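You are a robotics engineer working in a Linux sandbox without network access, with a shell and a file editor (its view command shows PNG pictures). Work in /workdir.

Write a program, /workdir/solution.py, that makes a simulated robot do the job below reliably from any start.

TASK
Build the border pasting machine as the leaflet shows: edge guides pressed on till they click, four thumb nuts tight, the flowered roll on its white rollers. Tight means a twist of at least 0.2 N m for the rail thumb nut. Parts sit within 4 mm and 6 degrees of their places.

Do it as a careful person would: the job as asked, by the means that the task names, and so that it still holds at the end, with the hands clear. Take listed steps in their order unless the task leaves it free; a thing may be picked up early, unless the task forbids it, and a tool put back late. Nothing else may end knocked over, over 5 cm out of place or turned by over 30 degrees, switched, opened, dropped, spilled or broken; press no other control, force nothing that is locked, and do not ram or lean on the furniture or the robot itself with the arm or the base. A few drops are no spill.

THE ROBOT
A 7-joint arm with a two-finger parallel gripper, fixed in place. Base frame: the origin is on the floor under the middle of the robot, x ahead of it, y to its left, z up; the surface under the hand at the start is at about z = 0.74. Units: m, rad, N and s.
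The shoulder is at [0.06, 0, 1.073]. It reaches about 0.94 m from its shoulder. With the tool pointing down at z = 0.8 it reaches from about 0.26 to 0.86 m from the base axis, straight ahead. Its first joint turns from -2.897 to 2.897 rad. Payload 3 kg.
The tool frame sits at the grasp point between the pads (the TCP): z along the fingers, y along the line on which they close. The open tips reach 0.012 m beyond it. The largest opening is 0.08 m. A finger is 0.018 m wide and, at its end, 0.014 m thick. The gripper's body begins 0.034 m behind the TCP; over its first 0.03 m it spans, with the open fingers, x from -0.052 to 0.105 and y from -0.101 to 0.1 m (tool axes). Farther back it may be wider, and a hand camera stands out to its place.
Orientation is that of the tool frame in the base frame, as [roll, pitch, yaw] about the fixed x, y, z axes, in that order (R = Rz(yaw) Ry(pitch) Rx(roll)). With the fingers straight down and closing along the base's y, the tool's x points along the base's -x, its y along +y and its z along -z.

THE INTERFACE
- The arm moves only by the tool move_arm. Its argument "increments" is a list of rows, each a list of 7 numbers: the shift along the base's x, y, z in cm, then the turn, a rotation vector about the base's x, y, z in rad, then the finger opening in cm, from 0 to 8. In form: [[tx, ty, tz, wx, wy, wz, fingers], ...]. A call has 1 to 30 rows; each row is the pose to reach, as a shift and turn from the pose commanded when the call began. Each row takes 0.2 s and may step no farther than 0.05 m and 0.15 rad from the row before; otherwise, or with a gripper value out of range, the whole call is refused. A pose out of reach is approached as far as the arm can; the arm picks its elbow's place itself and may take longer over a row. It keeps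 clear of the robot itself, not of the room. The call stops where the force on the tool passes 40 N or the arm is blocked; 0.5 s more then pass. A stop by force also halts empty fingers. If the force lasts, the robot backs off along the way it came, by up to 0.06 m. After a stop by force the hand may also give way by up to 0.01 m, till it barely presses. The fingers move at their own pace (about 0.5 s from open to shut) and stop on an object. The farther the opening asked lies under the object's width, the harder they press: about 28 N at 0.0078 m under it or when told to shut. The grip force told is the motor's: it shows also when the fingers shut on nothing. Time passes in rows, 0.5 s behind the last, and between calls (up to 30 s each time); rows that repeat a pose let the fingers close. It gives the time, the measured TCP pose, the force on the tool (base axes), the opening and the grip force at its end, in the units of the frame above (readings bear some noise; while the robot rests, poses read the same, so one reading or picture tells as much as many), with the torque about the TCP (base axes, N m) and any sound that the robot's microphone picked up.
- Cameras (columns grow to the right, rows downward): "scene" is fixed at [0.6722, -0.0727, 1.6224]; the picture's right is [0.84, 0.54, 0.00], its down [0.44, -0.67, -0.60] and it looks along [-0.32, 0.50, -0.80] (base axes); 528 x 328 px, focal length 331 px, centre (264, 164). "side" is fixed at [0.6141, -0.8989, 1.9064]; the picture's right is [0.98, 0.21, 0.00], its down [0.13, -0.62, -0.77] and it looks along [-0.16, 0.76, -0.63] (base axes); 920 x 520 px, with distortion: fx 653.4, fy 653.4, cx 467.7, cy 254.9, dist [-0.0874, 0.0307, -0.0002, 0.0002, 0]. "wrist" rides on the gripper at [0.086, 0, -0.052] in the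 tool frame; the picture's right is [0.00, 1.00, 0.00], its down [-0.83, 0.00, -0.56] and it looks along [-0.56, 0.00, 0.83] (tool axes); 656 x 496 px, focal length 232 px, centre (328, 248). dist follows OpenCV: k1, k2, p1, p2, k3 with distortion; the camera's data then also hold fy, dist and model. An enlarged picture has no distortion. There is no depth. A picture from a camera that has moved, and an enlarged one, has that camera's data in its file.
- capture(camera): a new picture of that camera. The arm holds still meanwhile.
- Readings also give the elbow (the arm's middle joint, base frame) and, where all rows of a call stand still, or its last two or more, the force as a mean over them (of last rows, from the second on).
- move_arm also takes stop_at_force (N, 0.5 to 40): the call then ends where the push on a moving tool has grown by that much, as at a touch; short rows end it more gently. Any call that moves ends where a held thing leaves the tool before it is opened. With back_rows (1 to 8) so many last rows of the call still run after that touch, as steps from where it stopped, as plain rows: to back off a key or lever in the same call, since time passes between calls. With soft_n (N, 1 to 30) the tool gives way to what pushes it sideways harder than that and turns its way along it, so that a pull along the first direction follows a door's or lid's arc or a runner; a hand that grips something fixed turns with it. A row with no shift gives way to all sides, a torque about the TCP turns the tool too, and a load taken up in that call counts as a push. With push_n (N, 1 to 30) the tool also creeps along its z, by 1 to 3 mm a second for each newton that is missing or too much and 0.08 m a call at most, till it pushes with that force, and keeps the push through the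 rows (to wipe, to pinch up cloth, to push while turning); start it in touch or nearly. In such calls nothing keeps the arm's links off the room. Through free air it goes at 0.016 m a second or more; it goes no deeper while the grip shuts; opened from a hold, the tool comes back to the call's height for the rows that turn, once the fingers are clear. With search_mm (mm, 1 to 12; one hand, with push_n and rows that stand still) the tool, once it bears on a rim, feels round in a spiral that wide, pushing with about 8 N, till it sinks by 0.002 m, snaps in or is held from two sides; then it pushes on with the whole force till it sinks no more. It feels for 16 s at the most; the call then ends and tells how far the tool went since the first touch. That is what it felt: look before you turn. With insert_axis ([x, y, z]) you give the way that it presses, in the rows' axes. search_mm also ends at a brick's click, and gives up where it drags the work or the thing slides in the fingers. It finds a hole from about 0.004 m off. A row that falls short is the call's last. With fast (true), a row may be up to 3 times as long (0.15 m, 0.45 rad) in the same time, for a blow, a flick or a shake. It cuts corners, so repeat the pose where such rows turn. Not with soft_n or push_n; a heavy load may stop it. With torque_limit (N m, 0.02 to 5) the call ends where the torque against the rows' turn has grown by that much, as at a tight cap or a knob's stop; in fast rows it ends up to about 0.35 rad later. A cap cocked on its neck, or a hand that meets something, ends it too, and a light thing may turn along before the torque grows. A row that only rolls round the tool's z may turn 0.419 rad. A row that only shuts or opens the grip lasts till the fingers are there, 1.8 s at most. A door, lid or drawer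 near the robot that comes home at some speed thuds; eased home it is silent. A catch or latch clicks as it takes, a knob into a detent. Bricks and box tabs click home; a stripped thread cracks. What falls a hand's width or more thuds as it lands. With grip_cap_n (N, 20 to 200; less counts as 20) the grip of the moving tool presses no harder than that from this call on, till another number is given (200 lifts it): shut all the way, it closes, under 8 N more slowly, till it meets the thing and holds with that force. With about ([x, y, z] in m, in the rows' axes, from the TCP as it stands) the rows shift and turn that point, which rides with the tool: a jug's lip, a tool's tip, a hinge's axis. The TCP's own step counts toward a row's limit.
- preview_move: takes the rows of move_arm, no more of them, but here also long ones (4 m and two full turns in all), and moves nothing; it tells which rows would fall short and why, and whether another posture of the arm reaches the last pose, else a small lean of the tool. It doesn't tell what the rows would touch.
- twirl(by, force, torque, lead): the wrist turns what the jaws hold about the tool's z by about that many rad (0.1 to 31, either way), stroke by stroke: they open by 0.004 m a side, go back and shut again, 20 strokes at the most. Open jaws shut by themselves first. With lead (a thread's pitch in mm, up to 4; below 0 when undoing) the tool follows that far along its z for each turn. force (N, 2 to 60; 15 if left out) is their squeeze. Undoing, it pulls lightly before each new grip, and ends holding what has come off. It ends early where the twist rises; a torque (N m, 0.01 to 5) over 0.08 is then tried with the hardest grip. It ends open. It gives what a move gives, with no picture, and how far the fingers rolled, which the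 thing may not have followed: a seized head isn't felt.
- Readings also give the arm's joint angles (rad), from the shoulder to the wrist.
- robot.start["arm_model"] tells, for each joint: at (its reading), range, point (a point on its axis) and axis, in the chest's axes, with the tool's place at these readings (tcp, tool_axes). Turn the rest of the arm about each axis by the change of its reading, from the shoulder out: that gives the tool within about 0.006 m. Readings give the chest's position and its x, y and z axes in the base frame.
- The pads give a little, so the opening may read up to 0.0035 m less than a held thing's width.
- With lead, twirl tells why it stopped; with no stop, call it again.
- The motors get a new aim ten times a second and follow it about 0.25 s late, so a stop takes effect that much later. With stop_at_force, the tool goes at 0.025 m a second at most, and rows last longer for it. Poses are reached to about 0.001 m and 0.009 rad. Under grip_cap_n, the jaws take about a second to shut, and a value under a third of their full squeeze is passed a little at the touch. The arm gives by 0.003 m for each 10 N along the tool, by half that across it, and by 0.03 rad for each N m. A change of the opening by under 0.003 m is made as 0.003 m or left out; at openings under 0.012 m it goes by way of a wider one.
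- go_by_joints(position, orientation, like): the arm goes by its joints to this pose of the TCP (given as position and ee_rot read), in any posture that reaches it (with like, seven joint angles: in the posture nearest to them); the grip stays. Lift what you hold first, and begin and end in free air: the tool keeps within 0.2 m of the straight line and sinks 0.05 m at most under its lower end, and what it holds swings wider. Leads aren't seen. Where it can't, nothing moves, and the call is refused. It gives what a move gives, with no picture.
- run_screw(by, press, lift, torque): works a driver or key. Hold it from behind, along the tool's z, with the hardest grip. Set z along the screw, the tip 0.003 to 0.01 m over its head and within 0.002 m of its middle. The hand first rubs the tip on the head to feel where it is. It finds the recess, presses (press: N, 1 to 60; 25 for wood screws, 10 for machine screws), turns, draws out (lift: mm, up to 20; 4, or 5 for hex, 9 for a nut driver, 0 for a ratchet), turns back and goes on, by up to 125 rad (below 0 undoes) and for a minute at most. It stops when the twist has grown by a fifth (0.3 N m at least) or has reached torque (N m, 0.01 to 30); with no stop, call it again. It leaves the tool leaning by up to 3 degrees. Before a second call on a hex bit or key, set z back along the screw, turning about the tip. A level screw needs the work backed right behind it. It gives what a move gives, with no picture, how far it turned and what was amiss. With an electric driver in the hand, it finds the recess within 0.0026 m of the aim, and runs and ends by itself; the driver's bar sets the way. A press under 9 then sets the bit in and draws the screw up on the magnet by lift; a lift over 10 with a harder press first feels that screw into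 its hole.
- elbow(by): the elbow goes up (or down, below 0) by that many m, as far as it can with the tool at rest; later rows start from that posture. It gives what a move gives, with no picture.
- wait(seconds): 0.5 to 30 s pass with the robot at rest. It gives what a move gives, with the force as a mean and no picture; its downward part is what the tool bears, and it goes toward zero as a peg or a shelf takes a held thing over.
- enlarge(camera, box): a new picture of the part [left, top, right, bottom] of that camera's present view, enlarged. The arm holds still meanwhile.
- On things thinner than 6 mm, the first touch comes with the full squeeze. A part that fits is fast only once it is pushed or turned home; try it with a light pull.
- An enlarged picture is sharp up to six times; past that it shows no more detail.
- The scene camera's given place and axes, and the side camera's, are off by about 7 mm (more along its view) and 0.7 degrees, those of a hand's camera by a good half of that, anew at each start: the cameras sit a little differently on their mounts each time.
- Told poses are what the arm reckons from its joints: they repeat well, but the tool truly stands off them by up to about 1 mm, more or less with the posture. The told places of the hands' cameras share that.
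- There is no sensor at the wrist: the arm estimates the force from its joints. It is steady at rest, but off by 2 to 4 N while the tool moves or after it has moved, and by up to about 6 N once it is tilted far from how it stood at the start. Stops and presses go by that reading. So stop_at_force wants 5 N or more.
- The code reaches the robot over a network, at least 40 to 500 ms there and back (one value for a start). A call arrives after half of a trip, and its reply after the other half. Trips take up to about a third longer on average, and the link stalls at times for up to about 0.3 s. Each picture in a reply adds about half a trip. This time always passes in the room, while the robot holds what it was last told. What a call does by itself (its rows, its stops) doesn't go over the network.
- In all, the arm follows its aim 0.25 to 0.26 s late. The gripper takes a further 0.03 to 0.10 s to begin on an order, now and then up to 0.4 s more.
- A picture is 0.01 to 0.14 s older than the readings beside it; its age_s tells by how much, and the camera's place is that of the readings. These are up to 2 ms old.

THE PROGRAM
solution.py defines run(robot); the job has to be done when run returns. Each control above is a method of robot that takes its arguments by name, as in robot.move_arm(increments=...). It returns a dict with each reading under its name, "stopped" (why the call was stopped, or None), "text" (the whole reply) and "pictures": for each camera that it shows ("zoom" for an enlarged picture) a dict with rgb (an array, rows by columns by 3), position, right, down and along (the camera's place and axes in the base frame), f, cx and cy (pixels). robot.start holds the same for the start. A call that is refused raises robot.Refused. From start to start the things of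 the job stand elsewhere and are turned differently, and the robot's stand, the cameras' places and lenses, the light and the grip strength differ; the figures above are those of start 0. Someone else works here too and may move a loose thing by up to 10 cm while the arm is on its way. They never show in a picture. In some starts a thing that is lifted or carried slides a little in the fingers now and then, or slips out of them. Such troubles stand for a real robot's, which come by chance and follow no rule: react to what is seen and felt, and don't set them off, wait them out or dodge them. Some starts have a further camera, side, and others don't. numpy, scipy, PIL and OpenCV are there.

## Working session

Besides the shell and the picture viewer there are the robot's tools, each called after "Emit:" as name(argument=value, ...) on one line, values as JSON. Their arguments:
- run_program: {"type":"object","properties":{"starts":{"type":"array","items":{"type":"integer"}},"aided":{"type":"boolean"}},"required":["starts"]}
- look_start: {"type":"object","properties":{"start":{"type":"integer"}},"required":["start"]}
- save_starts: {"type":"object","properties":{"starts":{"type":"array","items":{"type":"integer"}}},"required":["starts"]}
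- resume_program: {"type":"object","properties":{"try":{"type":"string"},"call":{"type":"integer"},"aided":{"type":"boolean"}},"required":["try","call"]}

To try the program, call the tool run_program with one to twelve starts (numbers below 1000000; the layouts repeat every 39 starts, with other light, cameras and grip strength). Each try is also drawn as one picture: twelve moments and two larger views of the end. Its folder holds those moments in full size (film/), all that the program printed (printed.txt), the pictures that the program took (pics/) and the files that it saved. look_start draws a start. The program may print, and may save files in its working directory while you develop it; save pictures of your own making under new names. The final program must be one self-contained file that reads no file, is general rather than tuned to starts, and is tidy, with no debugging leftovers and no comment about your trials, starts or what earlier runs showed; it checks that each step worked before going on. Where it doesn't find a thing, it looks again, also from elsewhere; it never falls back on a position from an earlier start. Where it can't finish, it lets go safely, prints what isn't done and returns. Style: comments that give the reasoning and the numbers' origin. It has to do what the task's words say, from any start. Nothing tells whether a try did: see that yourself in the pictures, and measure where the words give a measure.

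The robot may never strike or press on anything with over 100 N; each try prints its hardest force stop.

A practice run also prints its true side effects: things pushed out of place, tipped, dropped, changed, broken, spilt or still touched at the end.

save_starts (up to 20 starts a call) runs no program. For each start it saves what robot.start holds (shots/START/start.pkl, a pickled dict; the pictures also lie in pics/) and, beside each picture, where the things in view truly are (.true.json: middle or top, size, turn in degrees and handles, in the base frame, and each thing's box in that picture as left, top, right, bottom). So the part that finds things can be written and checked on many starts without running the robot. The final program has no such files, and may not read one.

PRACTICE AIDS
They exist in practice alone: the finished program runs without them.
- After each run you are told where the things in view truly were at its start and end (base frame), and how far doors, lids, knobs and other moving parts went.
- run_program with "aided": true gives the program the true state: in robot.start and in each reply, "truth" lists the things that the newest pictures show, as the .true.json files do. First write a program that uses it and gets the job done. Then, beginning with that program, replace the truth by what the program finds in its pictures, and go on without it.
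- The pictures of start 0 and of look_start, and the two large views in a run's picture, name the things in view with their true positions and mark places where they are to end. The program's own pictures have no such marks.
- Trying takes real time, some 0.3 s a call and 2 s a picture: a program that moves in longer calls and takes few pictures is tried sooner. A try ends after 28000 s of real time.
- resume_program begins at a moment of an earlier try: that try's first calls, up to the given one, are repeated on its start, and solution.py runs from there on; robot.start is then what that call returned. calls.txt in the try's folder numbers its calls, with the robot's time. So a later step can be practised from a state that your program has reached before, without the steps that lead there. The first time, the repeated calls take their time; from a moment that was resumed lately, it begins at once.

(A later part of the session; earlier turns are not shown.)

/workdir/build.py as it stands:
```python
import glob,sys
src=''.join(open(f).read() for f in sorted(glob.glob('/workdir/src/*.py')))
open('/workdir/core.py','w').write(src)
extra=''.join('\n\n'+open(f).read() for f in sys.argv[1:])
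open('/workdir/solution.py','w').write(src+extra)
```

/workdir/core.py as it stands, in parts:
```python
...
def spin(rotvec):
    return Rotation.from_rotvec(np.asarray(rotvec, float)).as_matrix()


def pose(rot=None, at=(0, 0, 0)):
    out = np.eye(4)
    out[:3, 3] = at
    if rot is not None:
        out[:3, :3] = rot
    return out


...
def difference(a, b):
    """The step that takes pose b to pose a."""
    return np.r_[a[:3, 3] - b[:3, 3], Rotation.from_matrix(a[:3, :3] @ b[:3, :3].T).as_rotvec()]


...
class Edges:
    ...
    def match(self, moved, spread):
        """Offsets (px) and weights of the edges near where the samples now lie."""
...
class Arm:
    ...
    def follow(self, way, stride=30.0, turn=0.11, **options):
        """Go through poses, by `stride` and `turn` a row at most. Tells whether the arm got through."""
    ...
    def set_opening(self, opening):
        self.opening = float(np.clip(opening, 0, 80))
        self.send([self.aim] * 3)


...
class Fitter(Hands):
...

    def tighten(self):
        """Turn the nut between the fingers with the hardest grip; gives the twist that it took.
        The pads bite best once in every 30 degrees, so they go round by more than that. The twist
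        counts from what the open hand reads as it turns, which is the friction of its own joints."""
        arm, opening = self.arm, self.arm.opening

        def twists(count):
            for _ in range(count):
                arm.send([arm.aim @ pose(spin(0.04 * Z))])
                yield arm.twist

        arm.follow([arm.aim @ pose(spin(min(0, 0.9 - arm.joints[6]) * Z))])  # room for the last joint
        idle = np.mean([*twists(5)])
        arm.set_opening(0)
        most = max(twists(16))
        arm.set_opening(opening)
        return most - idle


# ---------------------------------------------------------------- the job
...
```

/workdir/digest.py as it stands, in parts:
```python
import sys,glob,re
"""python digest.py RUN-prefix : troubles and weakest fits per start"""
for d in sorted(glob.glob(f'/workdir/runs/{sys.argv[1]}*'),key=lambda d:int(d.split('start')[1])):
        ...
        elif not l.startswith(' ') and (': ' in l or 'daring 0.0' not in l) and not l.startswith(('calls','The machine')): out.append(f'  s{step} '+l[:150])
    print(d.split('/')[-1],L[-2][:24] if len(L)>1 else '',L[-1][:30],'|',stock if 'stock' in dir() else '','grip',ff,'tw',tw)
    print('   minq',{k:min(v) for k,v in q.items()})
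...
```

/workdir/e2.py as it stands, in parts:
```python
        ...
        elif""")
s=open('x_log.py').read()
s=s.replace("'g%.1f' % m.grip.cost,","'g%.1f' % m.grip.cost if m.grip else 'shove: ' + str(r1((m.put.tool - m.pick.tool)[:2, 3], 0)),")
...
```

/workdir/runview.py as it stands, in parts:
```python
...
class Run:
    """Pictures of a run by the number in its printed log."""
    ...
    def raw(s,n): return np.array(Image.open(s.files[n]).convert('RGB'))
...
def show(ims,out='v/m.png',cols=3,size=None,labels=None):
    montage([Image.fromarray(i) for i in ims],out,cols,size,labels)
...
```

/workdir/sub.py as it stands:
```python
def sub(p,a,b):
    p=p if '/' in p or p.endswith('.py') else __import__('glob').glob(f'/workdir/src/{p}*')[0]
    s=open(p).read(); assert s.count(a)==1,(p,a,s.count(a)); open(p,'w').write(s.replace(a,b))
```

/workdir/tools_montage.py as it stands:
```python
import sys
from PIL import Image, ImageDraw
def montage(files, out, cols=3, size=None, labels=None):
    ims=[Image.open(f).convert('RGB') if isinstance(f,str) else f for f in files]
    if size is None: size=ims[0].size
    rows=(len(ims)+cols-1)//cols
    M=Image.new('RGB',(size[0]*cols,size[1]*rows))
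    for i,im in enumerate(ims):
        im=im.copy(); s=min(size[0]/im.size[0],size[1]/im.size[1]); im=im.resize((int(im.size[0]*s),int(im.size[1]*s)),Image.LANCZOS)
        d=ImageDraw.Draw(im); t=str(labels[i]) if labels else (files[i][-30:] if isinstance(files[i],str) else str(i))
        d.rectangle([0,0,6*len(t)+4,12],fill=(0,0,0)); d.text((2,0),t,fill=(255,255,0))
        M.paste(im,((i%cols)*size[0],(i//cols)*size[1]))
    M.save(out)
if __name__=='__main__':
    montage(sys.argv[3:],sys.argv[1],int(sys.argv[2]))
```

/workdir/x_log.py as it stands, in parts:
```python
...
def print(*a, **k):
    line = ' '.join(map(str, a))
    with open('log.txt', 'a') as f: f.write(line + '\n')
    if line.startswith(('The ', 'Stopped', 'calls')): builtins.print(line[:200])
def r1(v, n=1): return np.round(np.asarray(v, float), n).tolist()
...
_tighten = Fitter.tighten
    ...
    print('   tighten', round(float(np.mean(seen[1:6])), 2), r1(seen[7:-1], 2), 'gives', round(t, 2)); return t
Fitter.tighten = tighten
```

```bash
cd /workdir; cut -c1-130 runs/038_start74/exp.txt | sed 's/ g 2[0-9.]*//; s/ z 0.8[0-9]*//; s/ q7 [-0-9.]*//'
```

```text
free open yaw 174.92 aim 174.69 Mz 0.010 w 39.30 g 0.1 nut -129.0
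free shut yaw 174.69 aim 174.69 Mz 0.010 w 25.10 nut -129.0
free 0 yaw 172.40 aim 172.40 Mz -0.050 w 25.10 nut -131.0
free 1 yaw 170.23 aim 170.11 Mz -0.080 w 25.10 nut -134.0
free 2 yaw 167.82 aim 167.82 Mz -0.060 w 25.10 nut -136.0
free 3 yaw 165.53 aim 165.53 Mz 0.030 w 25.10 nut -138.0
free 4 yaw 163.29 aim 163.24 Mz -0.040 w 25.10 nut -141.0
free 5 yaw 161.00 aim 160.94 Mz -0.040 w 25.10 nut -143.0
free 6 yaw 158.82 aim 158.65 Mz -0.060 w 25.10 nut -145.0
free 7 yaw 156.42 aim 156.36 Mz -0.100 w 25.10 nut -147.0
free 8 yaw 154.13 aim 154.07 Mz -0.070 w 25.10 nut -150.0
free 9 yaw 151.89 aim 151.78 Mz -0.010 w 25.10 nut -152.0
free wait yaw 151.89 aim 151.78 Mz -0.030 w 25.10 nut -152.0
free opened yaw 151.89 aim 151.78 Mz -0.030 w 38.90 g 0.0 nut -152.0
free 0 shut yaw 151.89 aim 151.78 Mz -0.040 w 25.10 nut -152.0
free 0 turned yaw 146.10 aim 146.05 Mz -0.020 w 25.10 nut -158.0
free 0 opened yaw 146.22 aim 146.05 Mz -0.040 w 38.90 g 0.1 nut -158.0
free 1 shut yaw 146.10 aim 146.05 Mz -0.040 w 25.10 nut -158.0
free 1 turned yaw 140.32 aim 140.32 Mz -0.040 w 25.10 nut -164.0
free 1 opened yaw 140.32 aim 140.32 Mz -0.040 w 38.90 g 0.0 nut -164.0
free 2 shut yaw 140.32 aim 140.32 Mz -0.030 w 25.10 nut -164.0
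free 2 turned yaw 134.70 aim 134.59 Mz -0.080 w 25.10 nut -169.0
free 2 opened yaw 134.70 aim 134.59 Mz -0.040 w 38.90 g 0.1 nut -169.0
twirl ['fingers rolled: 16.232'] yaw 103.53 aim 103.53 Mz -0.110 w 39.30 g 0.1 nut -21.0
twirl ['fingers rolled: 3.211', 'stopped: the twist at the wrist rose to the torque asked for'] yaw -80.10 aim -80.10 Mz -0.060 w 
A open yaw -80.10 aim -80.10 Mz -0.050 w 39.30 g 0.0 nut -146.0
A shut yaw -79.98 aim -80.10 Mz -0.090 w 25.10 nut -146.0
A 0 yaw -81.99 aim -82.39 Mz 0.060 w 25.10 nut -146.0
A 1 yaw -84.40 aim -84.68 Mz 0.010 w 25.10 nut -146.0
A 2 yaw -86.75 aim -86.98 Mz 0.150 w 25.10 nut -146.0
A 3 yaw -89.04 aim -89.27 Mz 0.170 w 25.10 nut -146.0
A 4 yaw -91.21 aim -91.56 Mz 0.120 w 25.10 nut -146.0
A 5 yaw -93.91 aim -93.85 Mz 0.060 w 24.80 nut -146.0
A 6 yaw -96.08 aim -96.14 Mz -0.020 w 24.80 nut -146.0
A 7 yaw -98.20 aim -98.43 Mz 0.070 w 24.80 nut -146.0
A 8 yaw -100.38 aim -100.73 Mz 0.220 w 24.80 nut -146.0
A 9 yaw -102.50 aim -103.02 Mz 0.260 w 24.80 nut -146.0
A 10 yaw -104.68 aim -105.31 Mz 0.310 w 24.80 nut -147.0
A 11 yaw -106.80 aim -107.60 Mz 0.410 w 24.80 nut -149.0
A 12 yaw -109.32 aim -109.89 Mz 0.420 w 24.80 nut -149.0
A 13 yaw -111.67 aim -112.19 Mz 0.310 w 24.80 nut -149.0
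A 14 yaw -113.90 aim -114.48 Mz 0.250 w 25.10 nut -149.0
A 15 yaw -116.60 aim -116.77 Mz 0.190 w 25.10 nut -150.0
A wait yaw -116.60 aim -116.77 Mz 0.020 w 25.10 nut -150.0
A opened yaw -116.71 aim -116.77 Mz 0.040 w 38.90 g 0.0 nut -150.0
B open yaw -116.71 aim -116.77 Mz 0.030 w 38.90 g 0.1 nut -150.0
B shut yaw -116.60 aim -116.77 Mz -0.040 w 25.10 nut -150.0
B 0 yaw -118.60 aim -119.06 Mz 0.120 w 25.10 nut -150.0
B 1 yaw -121.01 aim -121.35 Mz 0.160 w 25.10 nut -150.0
B 2 yaw -123.41 aim -123.64 Mz 0.090 w 25.10 nut -150.0
B 3 yaw -125.82 aim -125.94 Mz 0.100 w 25.10 nut -150.0
B 4 yaw -127.77 aim -128.23 Mz 0.160 w 24.80 nut -150.0
B 5 yaw -130.17 aim -130.52 Mz 0.080 w 24.80 nut -150.0
B 6 yaw -132.41 aim -132.81 Mz 0.120 w 24.80 nut -150.0
B 7 yaw -134.70 aim -135.10 Mz 0.220 w 24.80 nut -150.0
B 8 yaw -136.82 aim -137.40 Mz 0.240 w 24.80 nut -150.0
B 9 yaw -139.00 aim -139.69 Mz 0.200 w 24.80 nut -150.0
B 10 yaw -141.29 aim -141.98 Mz 0.140 w 24.80 nut -151.0
B 11 yaw -143.81 aim -144.27 Mz 0.190 w 25.10 nut -151.0
B 12 yaw -145.87 aim -146.56 Mz 0.230 w 25.10 nut -151.0
B 13 yaw -148.22 aim -148.85 Mz 0.200 w 25.10 nut -151.0
B 14 yaw -150.57 aim -151.15 Mz 0.070 w 25.10 nut -151.0
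B 15 yaw -152.92 aim -153.44 Mz 0.090 w 25.10 nut -151.0
B wait yaw -153.09 aim -153.44 Mz -0.050 w 25.10 nut -151.0
B opened yaw -153.09 aim -153.44 Mz -0.090 w 39.30 g 0.1 nut -151.0
D 0 shut yaw -153.09 aim -153.44 Mz 0.010 w 25.10 nut -151.0
D 0 turned yaw -158.88 aim -159.17 Mz 0.130 w 25.10 nut -151.0
D 0 opened yaw -159.11 aim -159.17 Mz 0.010 w 38.90 g 0.2 nut -151.0
D 1 shut yaw -159.11 aim -159.17 Mz -0.050 w 25.10 nut -151.0
D 1 turned yaw -164.61 aim -164.90 Mz 0.050 w 24.80 nut -151.0
D 1 opened yaw -164.72 aim -164.90 Mz -0.070 w 39.60 g 0.0 nut -151.0
D 2 shut yaw -164.72 aim -164.90 Mz -0.160 w 24.80 nut -151.0
D 2 turned yaw -169.88 aim -170.63 Mz 0.310 w 24.80 nut -152.0
D 2 opened yaw -170.57 aim -170.63 Mz -0.030 w 39.60 g 0.1 nut -152.0
D 3 shut yaw -170.51 aim -170.63 Mz 0.060 w 24.80 nut -152.0
D 3 turned yaw -176.01 aim -176.36 Mz 0.130 w 25.10 nut -152.0
D 3 opened yaw -176.13 aim -176.36 Mz -0.110 w 38.90 g 0.1 nut -152.0
D 4 shut yaw -176.01 aim -176.36 Mz -0.090 w 25.10 nut -152.0
D 4 turned yaw 178.42 aim 177.91 Mz 0.070 w 25.10 nut -152.0
D 4 opened yaw 177.79 aim 177.91 Mz -0.100 w 39.30 g 0.0 nut -152.0
D 5 shut yaw 177.90 aim 177.91 Mz -0.080 w 25.10 nut -152.0
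D 5 turned yaw 172.40 aim 172.18 Mz 0.040 w 25.10 nut -152.0
D 5 opened yaw 172.40 aim 172.18 Mz -0.040 w 38.90 g 0.1 nut -152.0
back open yaw 172.40 aim 172.18 Mz -0.060 w 38.90 g 0.0 nut -152.0
back shut yaw 172.29 aim 172.18 Mz -0.080 w 25.10 nut -152.0
back 0 yaw 172.92 aim 173.33 Mz -0.220 w 25.10 nut -152.0
back 1 yaw 174.18 aim 174.48 Mz -0.150 w 25.10 nut -152.0
back 2 yaw 175.09 aim 175.62 Mz -0.220 w 25.10 nut -151.0
back 3 yaw 176.47 aim 176.77 Mz -0.150 w 25.10 nut -151.0
back 4 yaw 177.50 aim 177.91 Mz -0.190 w 25.10 nut -151.0
back 5 yaw 179.11 aim 179.06 Mz -0.140 w 25.10 nut -151.0
back 6 yaw -179.97 aim -179.79 Mz -0.120 w 25.10 nut -151.0
back 7 yaw -178.71 aim -178.65 Mz -0.200 w 25.10 nut -151.0
back 8 yaw -177.62 aim -177.50 Mz -0.120 w 25.10 nut -150.0
back 9 yaw -176.70 aim -176.36 Mz -0.140 w 25.10 nut -150.0
back 10 yaw -175.50 aim -175.21 Mz -0.170 w 25.10 nut -150.0
back 11 yaw -174.41 aim -174.06 Mz -0.130 w 25.10 nut -150.0
back 12 yaw -173.09 aim -172.92 Mz -0.100 w 25.10 nut -150.0
back 13 yaw -171.89 aim -171.77 Mz -0.070 w 24.80 nut -150.0
back wait yaw -171.49 aim -171.77 Mz 0.120 w 24.80 nut -150.0
back opened yaw -171.37 aim -171.77 Mz -0.040 w 38.90 g 0.0 nut -150.0
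```

```bash
cd /workdir && python - <<'E'
from sub import sub
sub('70','''        """Turn the nut between the fingers with the hardest grip; gives the twist that it took.
        The pads bite best once in every 30 degrees, so they go round by more than that. The twist
        counts from what the open hand reads as it turns, which is the friction of its own joints."""
        arm, opening = self.arm, self.arm.opening

        def twists(count):
            for _ in range(count):
                arm.send([arm.aim @ pose(spin(0.04 * Z))])
                yield arm.twist

        arm.follow([arm.aim @ pose(spin(min(0, 0.9 - arm.joints[6]) * Z))])  # room for the last joint
        idle = np.mean([*twists(5)])
        arm.set_opening(0)
        most = max(twists(16))
        arm.set_opening(opening)
        return most - idle
''','''        """Turn the nut between the fingers with the hardest grip; gives the twist that it took.
        The pads bite best once in every 30 degrees, so they go round by over twice that. The twist
        counts from what the open hand shows as it turns, which is the friction of its own joints."""
        arm, opening = self.arm, self.arm.opening

        def twists(count):
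            """The reading is noisy, so it is averaged with what the arm's giving (0.03 rad a N m) tells."""
            for _ in range(count):
                arm.send([arm.aim @ pose(spin(0.04 * Z))])
                yield (arm.twist + difference(arm.tool, arm.aim)[5] / 0.03) / 2

        arm.follow([arm.aim @ pose(spin(min(0, 0.3 - arm.joints[6]) * Z))])  # room for the last joint
        idle = np.mean([*twists(7)])
        arm.set_opening(0)
        most = np.convolve([*twists(28)], [0.5, 0.5], 'valid').max()
        arm.set_opening(opening)
        return most - idle
''')
s=open('x_run.py').read()
a=s.index('def tighten'); b=s.index('Fitter.tighten = tighten')
s=s[:a]+'''def tighten(self):
    seen, send = [], self.arm.send
    def spy(*a, **k): r = send(*a, **k); seen.append((self.arm.twist, difference(self.arm.tool, self.arm.aim)[5] / 0.03)); return r
    self.arm.send = spy
    try: t = _tighten(self)
    finally: del self.arm.send
    seen = np.array(seen[-37:]); idle = seen[:7].mean(0)
    print('   tighten', round(t, 2), 'idle', r1(idle, 2), 'sd', r1(seen[:7].std(0), 2), 'Mz', r1(seen[8:-1, 0] - idle[0], 2), 'lag', r1(seen[8:-1, 1] - idle[1], 2)); return t
'''+s[b:]
open('x_run.py','w').write(s)
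s=open('digest.py').read()
s=s.replace('''            m=re.match(r'   tighten (\\S+) (\\[.*\\]) (\\S+)',l); tw.append(round(max(eval(m[2]))-float(m[1]),2)); ff=m[3]''','''            tw.append(float(l.split()[1] if 'idle' in l else l.split()[-1]))''').replace(",'grip',ff,'tw'",",'tw'")
open('digest.py','w').write(s)
E
python build.py; awk '/== step 2/,/== step 8/' runs/037_start70/log.txt | grep -v "fit recognise\|fit fit_frame" | cut -c1-150 | head -120
cat > t_67.py <<'E'
from runview import *
R=Run('037_start72'); R2=Run('037_start70')
ims=[R.raw(n) for n in (334,506,509,523)]+[R2.raw(n) for n in (218,226,232,241)]
show(ims,cols=4,size=(492,372),labels=[334,506,509,523,218,226,232,241])
E
timeout 200 python -u t_67.py
```

```text
== step 2 wiper from call 204
wiper g2.0 [2.4 x20 y0 o15] [0.0 x0 y0 o13] seat daring 0.0 call 204 2s at [220.0, 473.0, 764.0]
   fit check_part yellow pic207 n=1 q=0.91 d=[-0.1, 0.1, 0.1] r=[-0.5, -0.3, 0.0]
   fit check_part yellow pic210 n=2 q=0.91 d=[-0.1, 0.0, -0.2] r=[-0.3, -0.5, 0.2]
   board [-0.8, 0.8, 0.1]
   grip pic215 q=0.68 d=[-0.2, -0.1, 0.9] r=[-1.4, -0.2, -0.2] w=3.9 learn
   grip pic218 q=0.87 d=[-3.1, -0.6, 6.3] r=[0.6, -12.2, 1.2] w=3.6 model
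   grip pic226 q=0.88 d=[-6.2, 0.7, -0.2] r=[-0.4, -22.1, -0.2] w=2.8 model
   #228 move_arm rows=24 {'stop_at_force': 7.0} t=455 z=855.3 F=[-0.2, 0.0, 0.6] w=2.8 q3=-0.17 stopped in row 8: the force on the tool changed by as 
   lowered [-2.5, 4.5, 27.4] F [-0.2, 0.0, 0.6]
wiper: the wiper met something 27 mm over its place
wiper g0.0 [0.0 x0 y34 o0] [0.8 x0 y34 o13] seat daring 0.0 call 229 0s at [220.0, 473.0, 764.0]
   grip pic232 q=0.91 d=[-3.9, -0.2, 0.8] r=[0.4, -10.8, -0.2] w=2.8 model
   grip pic241 q=0.79 d=[0.7, 0.2, -3.4] r=[-0.1, 1.3, -0.7] w=2.8 model
   grip pic241 q=0.79 d=[-0.3, 0.1, -0.0] r=[-0.3, 0.7, -0.8] w=2.8 model-fixed
   lowered [0.1, 0.5, -0.0] F [-0.3, -1.5, -1.7]
   fit check_seat yellow pic252 n=2 q=0.93 d=[0.7, -1.3, 0.2] r=[0.2, -0.5, -0.0]
== step 3 press roller from call 252
press roller g1.0 [0.3 x0 y0 o32] [0.9 x10 y0 o25] seat daring 0.0 call 252 1s at [125.0, 578.0, 764.0]
   fit check_part black pic255 n=1 q=0.18 d=[-0.3, 1.7, 0.5] r=[-0.2, 0.1, 4.9]
press roller: the press roller is not where it was
press roller g2.7 [3.6 x-20 y0 o25] [1.3 x10 y0 o25] seat daring 0.0 call 273 1s at [152.0, 583.0, 764.0]
   fit check_part black pic277 n=1 q=0.84 d=[1.2, 1.0, -1.0] r=[-0.7, 0.6, -0.2]
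   fit check_part black pic280 n=2 q=0.82 d=[1.5, 1.0, -1.1] r=[-1.0, 0.9, -0.3]
   grip pic285 q=0.67 d=[-0.6, 0.5, -0.6] r=[0.0, 1.0, 0.2] w=19.3 learn
   grip pic288 q=0.77 d=[-0.7, 0.5, -0.5] r=[0.0, 0.9, 0.2] w=19.3 model
   grip pic296 q=0.70 d=[0.0, 0.0, 0.1] r=[-0.0, 0.1, -0.0] w=19.3 model
   lowered [0.3, 0.1, -0.1] F [-1.0, -2.0, -0.3]
   fit check_seat black pic306 n=2 q=0.65 d=[0.7, -0.4, -0.7] r=[0.3, 0.1, 0.0]
== step 4 white roller from call 306
white roller g0.0 [0.2 x0 y0 o28] [1.6 x5 y0 o21] seat daring 0.0 call 306 1s at [188.0, 508.0, 763.0]
   fit check_part white pic309 n=1 q=0.22 d=[1.0, -1.7, -0.9] r=[-0.4, 0.4, 4.0]
white roller: the white roller is not where it was
white roller g0.0 [0.1 x0 y0 o28] [1.6 x5 y0 o21] seat daring 0.0 call 327 1s at [225.0, 523.0, 762.0]
   fit check_part white pic330 n=1 q=0.91 d=[-0.3, -0.3, 0.5] r=[-0.3, 0.2, 0.1]
   fit check_part white pic333 n=2 q=0.93 d=[-0.1, -0.0, 0.0] r=[-0.1, 0.1, 0.1]
   grip pic338 q=0.88 d=[-0.2, 0.0, 0.1] r=[-0.0, -0.2, 0.5] w=15.1 learn
   grip pic341 q=0.88 d=[-0.0, 0.0, -0.0] r=[0.0, -0.1, 0.0] w=15.1 imprint
   grip pic349 q=0.83 d=[0.1, 0.0, 0.0] r=[-0.0, 0.2, -0.1] w=15.1 imprint
   lowered [0.4, -0.3, -0.0] F [-0.8, -0.5, -2.5]
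   fit check_seat white pic359 n=2 q=0.84 d=[0.1, -0.1, 0.6] r=[-0.2, -0.1, -0.1]
== step 5 white roller from call 359
white roller g0.0 [0.2 x0 y0 o28] [0.0 x0 y0 o24] seat daring 0.0 call 359 0s at [157.0, 542.0, 763.0]
   fit check_part white pic362 n=1 q=0.21 d=[-0.2, -2.8, -1.4] r=[-0.9, 1.0, 3.5]
white roller: the white roller is not where it was
white roller g0.0 [0.2 x0 y0 o28] [0.0 x0 y0 o24] seat daring 0.0 call 380 0s at [190.0, 552.0, 763.0]
   fit check_part white pic383 n=1 q=0.89 d=[-0.2, -0.3, 0.4] r=[-0.1, 0.1, -0.0]
   fit check_part white pic386 n=2 q=0.92 d=[0.0, -0.0, -0.1] r=[-0.1, 0.1, -0.0]
   board [7.8, -8.1, 7.8]
   grip pic391 q=0.84 d=[-0.3, -0.4, 0.3] r=[0.0, -0.0, 0.1] w=15.1 learn
   grip pic394 q=0.87 d=[-0.1, -0.0, 0.1] r=[0.0, -0.0, -0.0] w=15.1 imprint
   grip pic402 q=0.86 d=[0.1, -0.0, -0.1] r=[-0.0, 0.1, -0.0] w=15.1 imprint
   lowered [0.1, 0.2, 0.2] F [-0.5, -0.5, -0.4]
   fit check_seat white pic412 n=2 q=0.90 d=[-0.1, 0.4, 0.4] r=[-0.0, -0.0, 0.2]
== step 6 edge guide from call 412
edge guide g1.0 [0.4 x0 y1 o27] [0.0 x0 y0 o23] halt1 daring 0.0 call 412 7s at [305.0, 619.0, 755.0]
   fit check_part blue pic415 n=1 q=0.13 d=[-1.8, -0.1, 3.0] r=[0.1, 0.1, 0.4]
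edge guide: the edge guide is not where it was
edge guide g1.0 [0.2 x0 y0 o27] [0.0 x0 y0 o23] halt1 daring 0.0 call 421 8s at [320.0, 639.0, 755.0]
   fit check_part blue pic424 n=1 q=0.86 d=[-0.1, -0.2, -0.4] r=[0.7, 1.3, -0.0]
   fit check_part blue pic427 n=2 q=0.90 d=[0.1, -0.1, 0.2] r=[0.0, 0.1, -0.0]
   grip pic432 q=0.79 d=[0.1, -0.4, -0.2] r=[-0.0, 0.1, 0.1] w=14.0 learn
   grip pic435 q=0.85 d=[-0.1, 0.0, 0.0] r=[0.0, 0.0, 0.1] w=14.0 imprint
   grip pic438 q=0.83 d=[-0.0, 0.0, 0.0] r=[-0.0, -0.1, -0.1] w=14.0 imprint
   lowered [-0.5, 0.2, -0.0] F [-0.6, 0.5, 2.8]
   #441 move_arm rows=4 {'fast': True} t=845 z=764.6 F=[0.6, 3.5, 2.2] w=57.7 q3=0.20  
   grip pic446 q=0.86 d=[0.5, -0.5, -0.1] r=[1.1, -0.3, -1.9] w=13.7 learn
   grip pic449 q=0.89 d=[0.0, 0.0, -0.0] r=[0.0, 0.2, 0.0] w=13.7 imprint
   grip pic452 q=0.79 d=[0.6, 0.0, -0.2] r=[0.1, 2.0, 0.0] w=13.7 imprint
   lowered [0.3, 0.4, 0.2] F [0.6, 1.9, -2.0]
edge guide g0.0 [0.0 x0 y0 o27] [0.9 x0 y0 o23] seat daring 0.0 call 462 0s at [329.0, 606.0, 762.0]
   fit check_part blue pic465 n=1 q=0.78 d=[0.1, -0.3, -0.0] r=[-0.1, -0.0, 0.0]
   fit check_part blue pic468 n=2 q=0.83 d=[0.2, -0.1, 0.1] r=[-0.1, -0.0, 0.0]
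   board [0.0, 11.5, 0.9]
   grip pic473 q=0.78 d=[0.1, 0.2, -0.2] r=[-0.1, 0.0, -0.0] w=14.0 learn
   grip pic476 q=0.84 d=[-0.0, 0.0, -0.0] r=[0.0, -0.0, 0.0] w=14.0 imprint
   grip pic484 q=0.85 d=[0.2, -0.1, -0.1] r=[0.2, -0.1, 0.0] w=14.0 imprint
   #486 move_arm rows=24 {'stop_at_force': 7.0} t=920 z=813.3 F=[0.5, 0.0, -0.8] w=14.0 q3=-0.05 stopped in row 24: the force on the tool changed by a
   lowered [0.4, 0.3, 1.8] F [0.5, 0.0, -0.8]
   #490 move_arm rows=2 {} t=924 z=811.3 F=[-2.2, -1.7, 14.0] w=14.0 q3=-0.05  ['heard: snap']
   fit check_seat blue pic499 n=2 q=0.77 d=[-0.1, -0.1, 0.6] r=[0.3, -0.3, -0.0]
== step 7 edge guide from call 499
flowered roll g0.0 [0.2 x0 y0 o62] [0.0 x0 y0 o58] halt0 daring 0.8 call 499 9s at [220.0, 690.0, 774.0]
   fit check_part white pic502 n=1 q=0.27 d=[-2.3, 2.2, 1.1] r=[-3.8, 4.3, 6.2]
edge guide: the flowered roll is not where it was
flowered roll g0.0 [0.2 x0 y0 o62] [0.0 x0 y0 o58] halt0 daring 0.8 call 508 9s at [213.0, 699.0, 774.0]
   fit check_part white pic511 n=1 q=0.92 d=[-0.1, 0.1, -0.2] r=[-0.3, 0.2, -0.1]
   fit check_part white pic514 n=2 q=0.91 d=[-0.1, -0.1, -0.3] r=[-0.1, 0.0, -0.0]
   board [0.0, -0.4, -0.1]
   grip pic519 q=0.86 d=[0.3, 0.7, -0.3] r=[-0.0, -0.1, 0.0] w=49.3 learn
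   grip pic522 q=0.84 d=[-0.1, -0.0, 0.1] r=[0.0, 0.1, -0.0] w=49.3 imprint
   grip pic525 q=0.85 d=[-0.2, -0.0, -0.1] r=[-0.0, -0.3, 0.0] w=49.3 imprint
   #527 move_arm rows=7 {'stop_at_force': 7.0} t=1001 z=774.0 F=[0.2, 1.6, -1.0] w=49.3 q3=0.35 stopped in row 7: the force on the tool changed by as 
   lowered [0.1, -0.3, 0.8] F [0.2, 1.6, -1.0]
edge guide g5.1 [5.4 x-1 y20 o40] [0.0 x0 y0 o36] halt1 daring 0.8 call 535 8s at [189.0, 773.0, 748.0]
   fit check_part blue pic539 n=1 q=0.45 d=[5.6, 1.9, 0.2] r=[1.5, -1.9, 8.4]
edge guide: the edge guide is not where it was
edge guide g1.7 [3.2 x0 y20 o36] [0.0 x0 y0 o36] halt1 daring 0.0 call 545 7s at [178.0, 781.0, 748.0]
   fit check_part blue pic549 n=1 q=0.91 d=[0.3, 0.6, -0.1] r=[-0.3, 0.3, 0.1]
   fit check_part blue pic552 n=2 q=0.94 d=[0.3, 0.7, 0.1] r=[-0.2, 0.2, 0.1]
   board [1.0, 1.2, 0.3]
   grip pic557 q=0.92 d=[0.1, -0.1, 0.1] r=[0.1, 0.0, 0.6] w=27.7 learn
   grip pic560 q=0.93 d=[-0.1, 0.0, 0.0] r=[-0.1, -0.0, -0.0] w=27.7 imprint
   grip pic564 q=0.87 d=[-0.4, 0.0, 0.1] r=[-0.1, -0.0, -0.0] w=27.7 imprint
   lowered [0.3, 0.0, -0.0] F [-0.9, 0.3, 0.3]
   #567 move_arm rows=8 {'fast': True} t=1096 z=764.2 F=[-0.6, 0.4, -0.9] w=57.7 q3=0.22  
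   grip pic572 q=0.74 d=[-0.0, -0.1, 0.3] r=[0.4, 1.9, 0.7] w=14.0 learn
   grip pic575 q=0.85 d=[-0.2, 0.0, 0.1] r=[-0.0, -0.0, -0.1] w=14.0 imprint
   grip pic579 q=0.88 d=[0.2, -0.0, -0.2] r=[0.1, 0.0, 0.2] w=13.7 imprint
   lowered [0.5, -0.1, 0.2] F [1.5, 0.5, -0.2]
edge guide g0.0 [0.0 x0 y0 o27] [0.9 x0 y0 o23] seat daring 0.0 call 589 0s at [626.0, 28.0, 762.0]
   fit check_part blue pic592 n=1 q=0.82 d=[-0.2, -0.2, -0.2] r=[-0.0, 0.1, 0.0]
   fit check_part blue pic595 n=2 q=0.86 d=[-0.1, -0.2, 0.0] r=[-0.0, 0.0, 0.0]
   board [0.4, 0.1, -0.0]
   grip pic600 q=0.79 d=[0.1, -0.0, -0.7] r=[-0.2, -0.3, -0.0] w=14.0 learn
   grip pic603 q=0.87 d=[-0.3, -0.0, 0.3] r=[0.1, 0.3, 0.0] w=14.0 imprint
   grip pic611 q=0.84 d=[0.2, 0.0, -0.1] r=[-0.1, 0.4, 0.0] w=14.0 imprint
   #613 move_arm rows=24 {'stop_at_force': 7.0} t=1173 z=813.3 F=[0.6, 0.3, -1.2] w=14.0 q3=0.34 stopped in row 24: the force on the tool changed by a
   lowered [-0.1, 0.5, 1.5] F [0.6, 0.3, -1.2]
   #617 move_arm rows=2 {} t=1177 z=811.7 F=[0.9, -1.0, 12.4] w=14.0 q3=0.34  ['heard: snap']Traceback (most recent call last):
  File "<stdin>", line 37, in <module>
ValueError: substring not found
```

```bash
cd /workdir && grep -l "def tighten" x_*.py && python - <<'E'
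s=open('x_log.py').read()
a=s.index('def tighten'); b=s.index('Fitter.tighten = tighten')
s=s[:a]+'''def tighten(self):
    seen, send = [], self.arm.send
    def spy(*a, **k): r = send(*a, **k); seen.append((self.arm.twist, difference(self.arm.tool, self.arm.aim)[5] / 0.03)); return r
    self.arm.send = spy
    try: t = _tighten(self)
    finally: del self.arm.send
    seen = np.array(seen[-37:]); idle = seen[:7].mean(0)
    print('   tighten', round(t, 2), 'idle', r1(idle, 2), 'sd', r1(seen[:7].std(0), 2), 'Mz', r1(seen[8:-1, 0] - idle[0], 2), 'lag', r1(seen[8:-1, 1] - idle[1], 2)); return t
'''+s[b:]
open('x_log.py','w').write(s)
s=open('digest.py').read()
s=s.replace('''            m=re.match(r'   tighten (\\S+) (\\[.*\\]) (\\S+)',l); tw.append(round(max(eval(m[2]))-float(m[1]),2)); ff=m[3]''','''            tw.append(float(l.split()[1] if 'idle' in l else l.split()[-1]))''').replace(",'grip',ff,'tw'",",'tw'")
open('digest.py','w').write(s)
E
python digest.py 037_start74; grep -c convolve src/70_job.py; cat > t_67.py <<'E'
from runview import *
R=Run('037_start72'); R2=Run('037_start70')
ims=[R.raw(n) for n in (334,506,509,523)]+[R2.raw(n) for n in (207,210,215,218,226,232,255,258) if n in R2.files]
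show(ims,cols=4,size=(492,372),labels=[334,506,509,523]+[n for n in (207,210,215,218,226,232,255,258) if n in R2.files])
E
timeout 200 python -u t_67.py
```

```text
x_log.py
037_start74 The machine is built. calls 851 real 3799 s |  {} boards 2 fixtures 3  tw [0.08, 0.21, 0.24, 0.39, 0.3]
   minq {'find_leaflet': (0.84, 'white', '27'), 'check_part': (0.07, 'brass', '682'), 'grip': (0.04, '7', '406'), 'fit_frame': (0.63, 'green', '553'), 'check_seat': (0.7, 'white', '504')}
  s12 thumb nut: the thumb nut is not where it was
1
```

View /workdir/v/m.png

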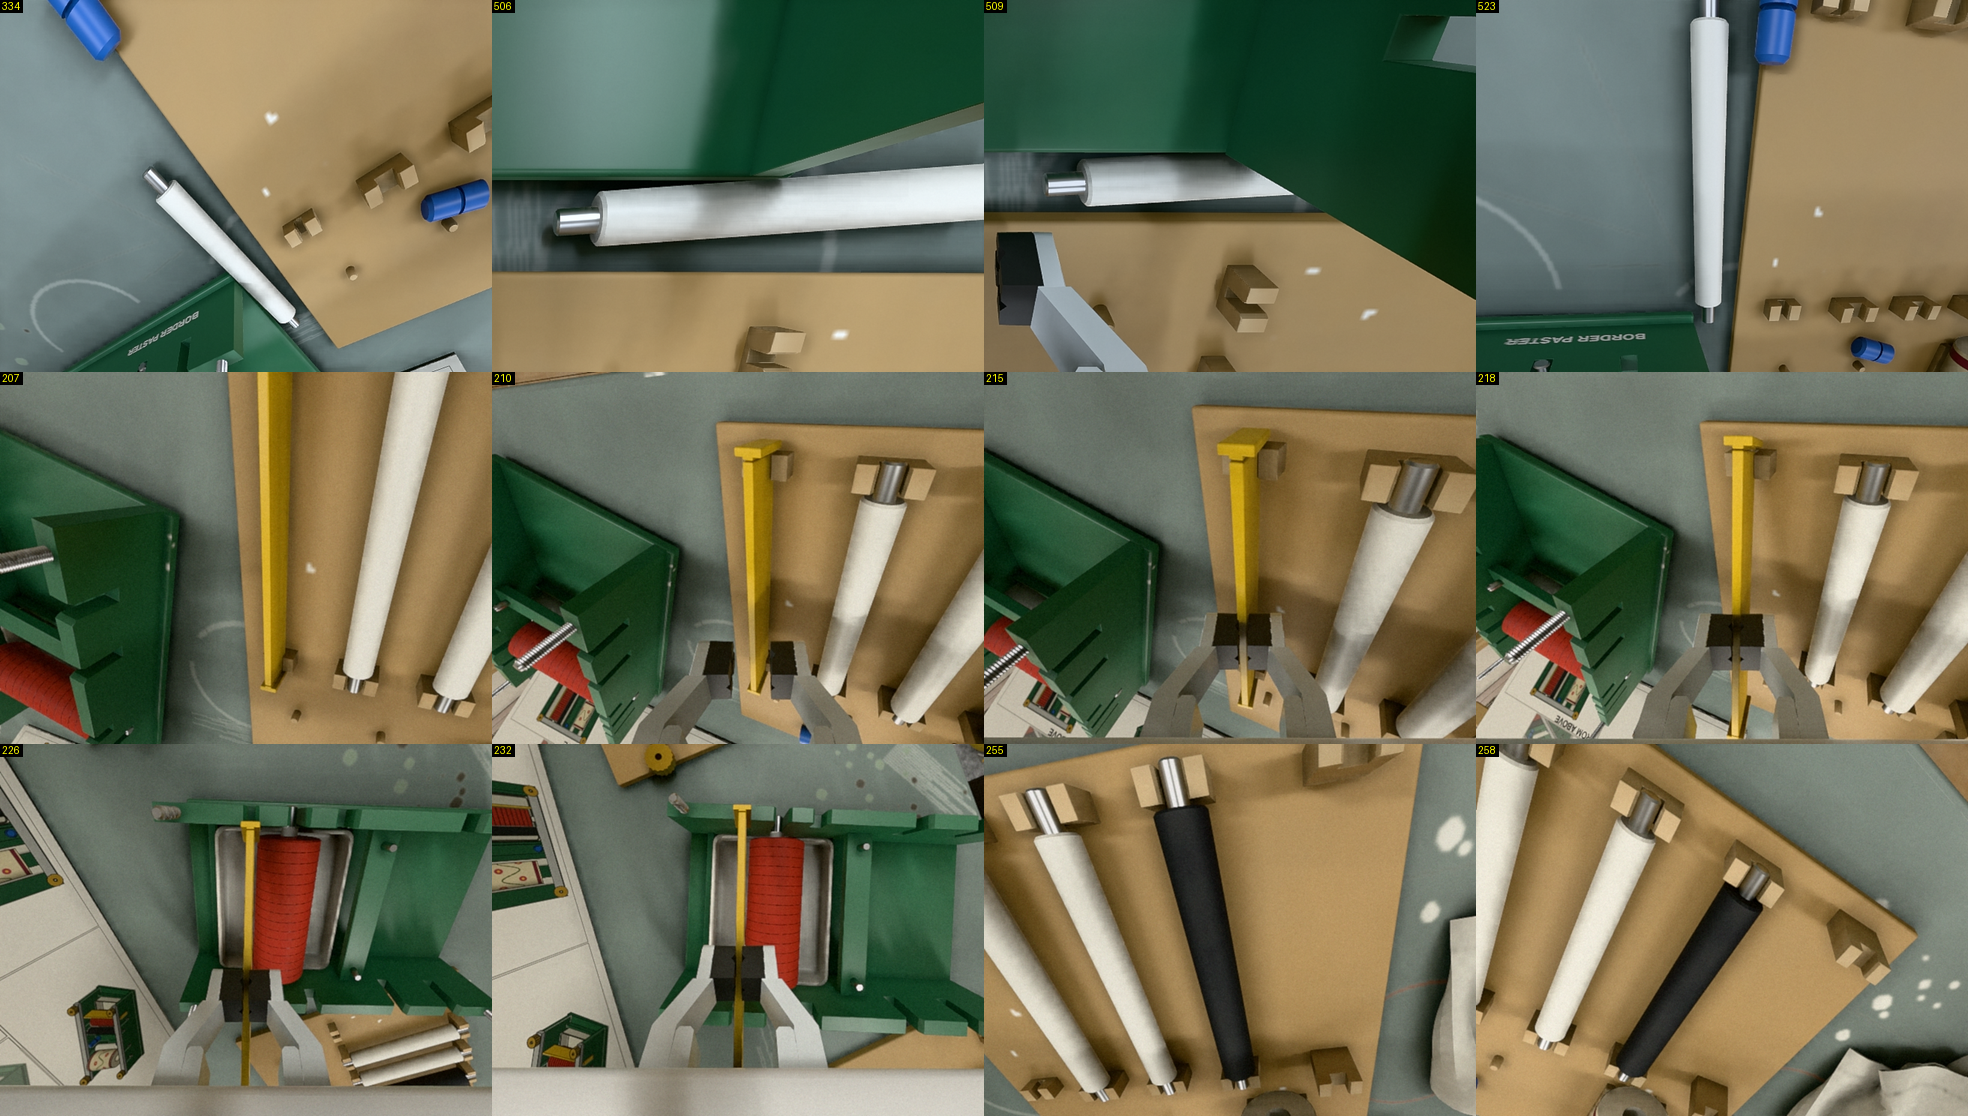

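```bash
cd /workdir && for f in runs/02[5-9]_*/log.txt runs/03[0-7]_*/log.txt; do awk -v f=$f '/^wiper g/{ if ($4!="x0" || $2!="g0.0") {n=3; print substr(f,6,12), substr($0,1,120)} } /grip pic/{ if (n>0) {print "      ", substr($0,9,70); n--} }' $f; done | head -90
```

```text
025_start1/l wiper g1.7 [0.1 x0 y0 o15] [0.0 x0 y0 o13] seat daring 0.0 call 198 1s at [385.0, 544.0, 764.0]
       pic210 q=0.86 d=[-0.1, -0.5, -0.0] r=[-0.4, -0.3, -0.7] w=3.3
       pic218 q=0.89 d=[0.5, 0.1, 3.0] r=[0.0, 3.1, -0.0] w=3.0
       pic240 q=0.85 d=[-0.6, -0.2, -0.2] r=[-0.0, 0.8, -0.0] w=18.9
025_start2/l wiper g1.0 [0.2 x0 y0 o15] [0.1 x0 y0 o13] seat daring 0.0 call 201 0s at [236.0, 586.0, 761.0]
       pic213 q=0.83 d=[0.2, -0.1, 1.7] r=[-1.4, -1.9, 0.2] w=3.0
       pic221 q=0.86 d=[0.1, 0.0, 0.0] r=[-0.4, 0.7, -0.1] w=3.0
       pic243 q=0.84 d=[-0.7, -0.2, -0.3] r=[-0.0, 0.7, -0.1] w=19.1
025_start3/l wiper g2.0 [2.2 x20 y0 o15] [0.1 x0 y0 o13] seat daring 0.0 call 201 1s at [274.0, 596.0, 763.0]
       pic213 q=0.80 d=[0.2, 0.1, -0.4] r=[-0.4, 0.0, -0.1] w=3.2
       pic221 q=0.82 d=[0.1, 0.1, -0.3] r=[-0.2, 0.4, 0.0] w=3.2
       pic243 q=0.81 d=[-0.3, 0.5, -0.8] r=[-0.0, 1.1, -0.1] w=19.2
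025_start4/l wiper g1.0 [0.7 x0 y0 o15] [0.0 x0 y0 o13] seat daring 0.0 call 234 1s at [206.0, 496.0, 764.0]
       pic246 q=0.86 d=[-0.2, 0.4, 0.3] r=[1.2, -0.2, -0.2] w=3.2
       pic254 q=0.87 d=[0.1, 0.1, -1.0] r=[-0.5, -0.1, 0.0] w=3.2
       pic276 q=0.83 d=[-0.5, -0.0, -0.3] r=[0.0, 0.8, 0.0] w=19.2
025_start5/l wiper g1.0 [0.2 x0 y0 o15] [0.1 x0 y0 o13] seat daring 0.0 call 201 0s at [164.0, 546.0, 764.0]
       pic213 q=0.87 d=[0.1, -0.2, -0.4] r=[-0.3, -0.2, 0.1] w=3.2
       pic221 q=0.89 d=[-0.1, -0.2, 0.6] r=[0.1, 0.2, 0.1] w=3.2
       pic244 q=0.77 d=[0.1, -0.2, -0.2] r=[0.0, 0.2, -0.0] w=19.1
025_start6/l wiper g1.0 [0.2 x0 y0 o15] [0.1 x0 y0 o13] seat daring 0.0 call 200 0s at [249.0, 556.0, 764.0]
       pic212 q=0.82 d=[-0.1, 0.0, 0.6] r=[0.5, -0.4, 0.0] w=3.0
       pic220 q=0.81 d=[1.1, -0.5, -7.3] r=[-0.7, -0.1, -0.0] w=3.0
       pic224 q=0.89 d=[-0.6, 0.3, 4.7] r=[0.1, 0.9, -0.0] w=3.0
025_start6/l wiper g1.0 [0.1 x0 y0 o15] [0.1 x0 y0 o13] seat daring 0.0 call 242 0s at [451.0, 379.0, 799.0]
       pic254 q=0.85 d=[0.8, -0.4, -6.3] r=[-0.7, -0.9, 0.1] w=3.0
       pic262 q=0.82 d=[-0.2, 0.2, 1.8] r=[-0.1, 0.1, -0.0] w=3.0
       pic266 q=0.87 d=[-0.4, 0.0, 3.5] r=[0.4, 0.5, -0.0] w=3.0
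025_start6/l wiper g1.0 [0.1 x0 y0 o15] [0.1 x0 y0 o13] seat daring 0.0 call 285 0s at [453.0, 378.0, 799.0]
       pic297 q=0.85 d=[-1.6, -0.3, -8.2] r=[-0.2, -10.2, 0.5] w=3.0
       pic305 q=0.88 d=[0.7, 0.5, 6.8] r=[-0.2, 2.7, -0.4] w=3.0
       pic328 q=0.81 d=[-0.8, -0.1, -0.0] r=[-0.0, 0.8, -0.1] w=18.8
025_start7/l wiper g1.0 [0.2 x0 y0 o15] [0.0 x0 y0 o13] seat daring 0.0 call 197 0s at [269.0, 582.0, 765.0]
       pic209 q=0.84 d=[-0.1, 0.3, -0.5] r=[1.1, -0.6, -0.1] w=3.0
       pic217 q=0.87 d=[0.1, 0.0, 0.1] r=[-0.7, 0.6, -0.0] w=3.0
       pic239 q=0.85 d=[-0.8, 0.3, -0.2] r=[0.0, 0.8, 0.0] w=19.0
025_start9/l wiper g2.0 [2.2 x20 y0 o15] [0.0 x0 y0 o13] seat daring 0.0 call 199 1s at [243.0, 543.0, 764.0]
       pic211 q=0.85 d=[0.4, 0.2, -0.1] r=[0.2, -0.2, -0.2] w=2.6
       pic219 q=0.80 d=[0.0, 0.2, -0.6] r=[-0.5, 0.5, -0.2] w=2.6
       pic241 q=0.83 d=[0.4, 0.3, -0.7] r=[-0.0, 0.5, -0.0] w=18.9
027_start40/ wiper g3.1 [0.5 x0 y0 o15] [0.0 x0 y0 o13] seat daring 0.0 call 218 1s at [384.0, 544.0, 764.0]
       pic230 q=0.84 d=[-0.2, 0.0, -0.3] r=[0.1, -0.3, -0.1] w=3.1 learn
       pic233 q=0.90 d=[0.1, -0.0, -0.1] r=[0.0, 0.0, -0.0] w=3.1 imprint
       pic242 q=0.90 d=[0.1, 0.1, 0.2] r=[-0.3, 0.2, -0.0] w=3.1 imprint
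027_start41/ wiper g1.0 [0.2 x0 y0 o15] [0.1 x0 y0 o13] seat daring 0.0 call 204 0s at [236.0, 587.0, 762.0]
       pic215 q=0.89 d=[1.7, -0.1, -1.2] r=[-0.6, -0.4, 0.0] w=3.2 learn
       pic218 q=0.91 d=[-0.0, 0.1, -0.3] r=[-0.1, -0.2, -0.0] w=3.2 imprint
       pic226 q=0.91 d=[0.1, -0.2, 0.1] r=[0.4, 0.4, 0.0] w=3.2 imprint
027_start42/ wiper g1.0 [2.2 x20 y0 o15] [0.1 x0 y0 o13] seat daring 0.0 call 205 1s at [274.0, 597.0, 764.0]
       pic216 q=0.75 d=[0.1, -0.3, 0.5] r=[-1.2, -0.4, 0.1] w=4.4 learn
       pic219 q=0.85 d=[0.1, 0.3, -0.0] r=[0.9, 0.1, -0.1] w=3.7 imprint
       pic227 q=0.89 d=[0.1, 0.3, -1.0] r=[1.1, -0.6, 0.1] w=3.0 imprint
027_start46/ wiper g1.0 [0.2 x0 y0 o15] [0.0 x0 y0 o13] seat daring 0.0 call 203 0s at [268.0, 583.0, 765.0]
       pic214 q=0.88 d=[0.2, -0.6, -0.1] r=[0.7, -0.1, -0.1] w=3.2 learn
       pic217 q=0.90 d=[-0.2, 0.1, 0.5] r=[-0.2, -0.3, 0.0] w=3.2 imprint
       pic225 q=0.92 d=[0.2, -0.1, 0.1] r=[0.2, 0.6, -0.0] w=3.1 imprint
027_start48/ wiper g2.0 [2.6 x20 y0 o15] [0.0 x0 y0 o13] seat daring 0.0 call 202 1s at [243.0, 543.0, 764.0]
       pic213 q=0.76 d=[0.2, -0.2, 0.1] r=[-1.0, -0.3, 0.3] w=3.8 learn
       pic216 q=0.89 d=[-0.0, 0.3, 0.8] r=[1.2, 0.5, 0.0] w=3.0 imprint
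       pic224 q=0.88 d=[0.1, 0.0, -0.4] r=[0.2, 0.3, -0.0] w=2.8 imprint
027_start53/ wiper g1.7 [0.4 x0 y0 o15] [0.1 x0 y0 o13] seat daring 0.0 call 217 1s at [327.0, 636.0, 764.0]
       pic229 q=0.84 d=[-0.1, -0.2, -0.5] r=[0.5, -0.3, -0.0] w=3.1 learn
       pic232 q=0.91 d=[-0.1, 0.1, 0.1] r=[-0.4, -0.1, -0.0] w=3.1 imprint
       pic241 q=0.89 d=[0.2, 0.1, 0.2] r=[-0.1, 0.4, 0.0] w=3.1 imprint
028_start47/ wiper g7.2 [3.3 x-1 y-3 o31] [0.4 x-60 y0 o34] halt0 daring 1.6 call 207 7s at [257.0, 503.0, 749.0]
       pic218 q=0.91 d=[-0.5, 0.2, -0.5] r=[-0.2, 0.2, 0.3] w=25.0 learn
       pic221 q=0.92 d=[-1.4, -0.0, 0.2] r=[-0.1, 0.3, -0.0] w=25.0 imprint
       pic230 q=0.92 d=[0.8, 0.0, -0.1] r=[0.2, -0.2, 0.1] w=25.0 imprint
028_start47/ wiper g1.0 [0.1 x0 y0 o15] [0.1 x0 y0 o13] seat daring 0.0 call 241 0s at [310.0, 466.0, 799.0]
       pic252 q=0.86 d=[0.0, 0.1, -0.2] r=[0.3, 0.1, -0.0] w=3.2 learn
       pic255 q=0.91 d=[0.0, -0.0, 0.1] r=[-0.0, 0.1, 0.1] w=3.2 imprint
       pic263 q=0.91 d=[-0.0, -0.0, 0.0] r=[-0.0, -0.1, -0.0] w=3.2 imprint
028_start49/ wiper g1.0 [0.1 x0 y0 o15] [0.2 x0 y0 o13] seat daring 0.0 call 202 0s at [294.0, 542.0, 764.0]
       pic213 q=0.86 d=[0.1, 0.2, 0.3] r=[0.9, -0.1, -0.2] w=3.2 learn
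       pic216 q=0.88 d=[-0.9, 0.1, 2.2] r=[-0.4, -1.7, 0.2] w=3.2 imprint
       pic225 q=0.91 d=[0.9, -0.2, -1.0] r=[0.1, 1.8, 0.0] w=3.1 imprint
028_start52/ wiper g8.3 [1.8 x-2 y0 o31] [0.2 x0 y4 o34] halt1 daring 0.0 call 205 4s at [233.0, 547.0, 747.0]
       pic216 q=0.91 d=[-0.0, -0.2, 0.1] r=[-0.3, -0.0, 0.1] w=25.1 learn
       pic219 q=0.91 d=[-0.2, -0.1, 0.1] r=[0.1, -0.0, 0.0] w=25.1 imprint
       pic223 q=0.83 d=[-0.7, -0.4, 1.0] r=[-0.3, 0.3, 0.2] w=25.1 imprint
028_start52/ wiper g2.7 [1.7 x1 y0 o31] [0.0 x-50 y0 o34] halt0 daring 0.0 call 233 2s at [653.0, 388.0, 752.0]
       pic244 q=0.86 d=[0.2, 0.0, -0.2] r=[0.1, 0.4, 0.2] w=24.8 learn
       pic247 q=0.92 d=[-0.1, -0.0, 0.1] r=[-0.1, -0.1, -0.0] w=24.8 imprint
       pic252 q=0.88 d=[0.2, -0.0, -0.3] r=[0.1, 0.2, 0.2] w=24.8 imprint
028_start52/ wiper g1.0 [0.0 x0 y0 o15] [0.0 x0 y0 o13] seat daring 0.0 call 262 0s at [393.0, 512.0, 812.0]
       pic273 q=0.90 d=[-0.1, 0.0, 0.4] r=[-0.6, -0.2, 0.6] w=3.1 learn
       pic276 q=0.91 d=[-0.0, -0.1, 0.5] r=[0.1, 0.1, 0.0] w=3.1 imprint
       pic284 q=0.85 d=[-0.0, -0.1, 0.4] r=[0.5, 0.1, -0.0] w=3.1 imprint
028_start56/ wiper g1.0 [1.1 x10 y0 o15] [0.0 x0 y0 o13] seat daring 0.0 call 218 1s at [249.0, 579.0, 764.0]
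       pic230 q=0.83 d=[0.2, 0.5, -0.6] r=[0.3, 0.1, 0.0] w=3.0 learn
```

```bash
cd /workdir && for f in runs/02[5-9]_*/log.txt runs/03[0-7]_*/log.txt; do awk -v f=$f '/^wiper g/{ if ($4 ~ /x-?[1-3][0-9]/) {w=1; printf "%s %s %s %s | ", substr(f,6,12), $2, $4, $5} } /^   board/{ if (w==2) {print $0; w=0} } /== step 3/{ if (w==1) w=2 }' $f; done
```

```text
025_start3/l g2.0 x20 y0 | 025_start9/l g2.0 x20 y0 | 027_start42/ g1.0 x20 y0 |    board [5.8, -7.6, 0.4]
027_start48/ g2.0 x20 y0 |    board [-0.1, -1.4, 0.0]
028_start56/ g1.0 x10 y0 |    board [0.4, -0.4, 0.1]
029_start57/ g2.7 x-10 y0 |    board [0.6, -1.1, 0.1]
029_start63/ g2.7 x19 y0 |    board [1.5, 1.3, -0.1]
029_start77/ g2.0 x20 y0 |    board [4.3, -3.9, 0.3]
030_start116 g2.0 x20 y0 |    board [4.1, -4.9, 0.3]
030_start55/ g1.7 x-10 y0 |    board [1.4, -2.2, 0.2]
036_start60/ g1.0 x10 y0 |    board [0.5, -0.6, -0.0]
037_start110 g1.0 x10 y1 |    board [1.2, -1.5, -0.4]
037_start70/ g2.0 x20 y0 |    board [7.8, -8.1, 7.8]
037_start74/ g1.0 x10 y0 |    board [0.4, -0.6, -0.0]
037_start76/ g1.0 x10 y0 |    board [2.8, -1.2, -0.1]
```

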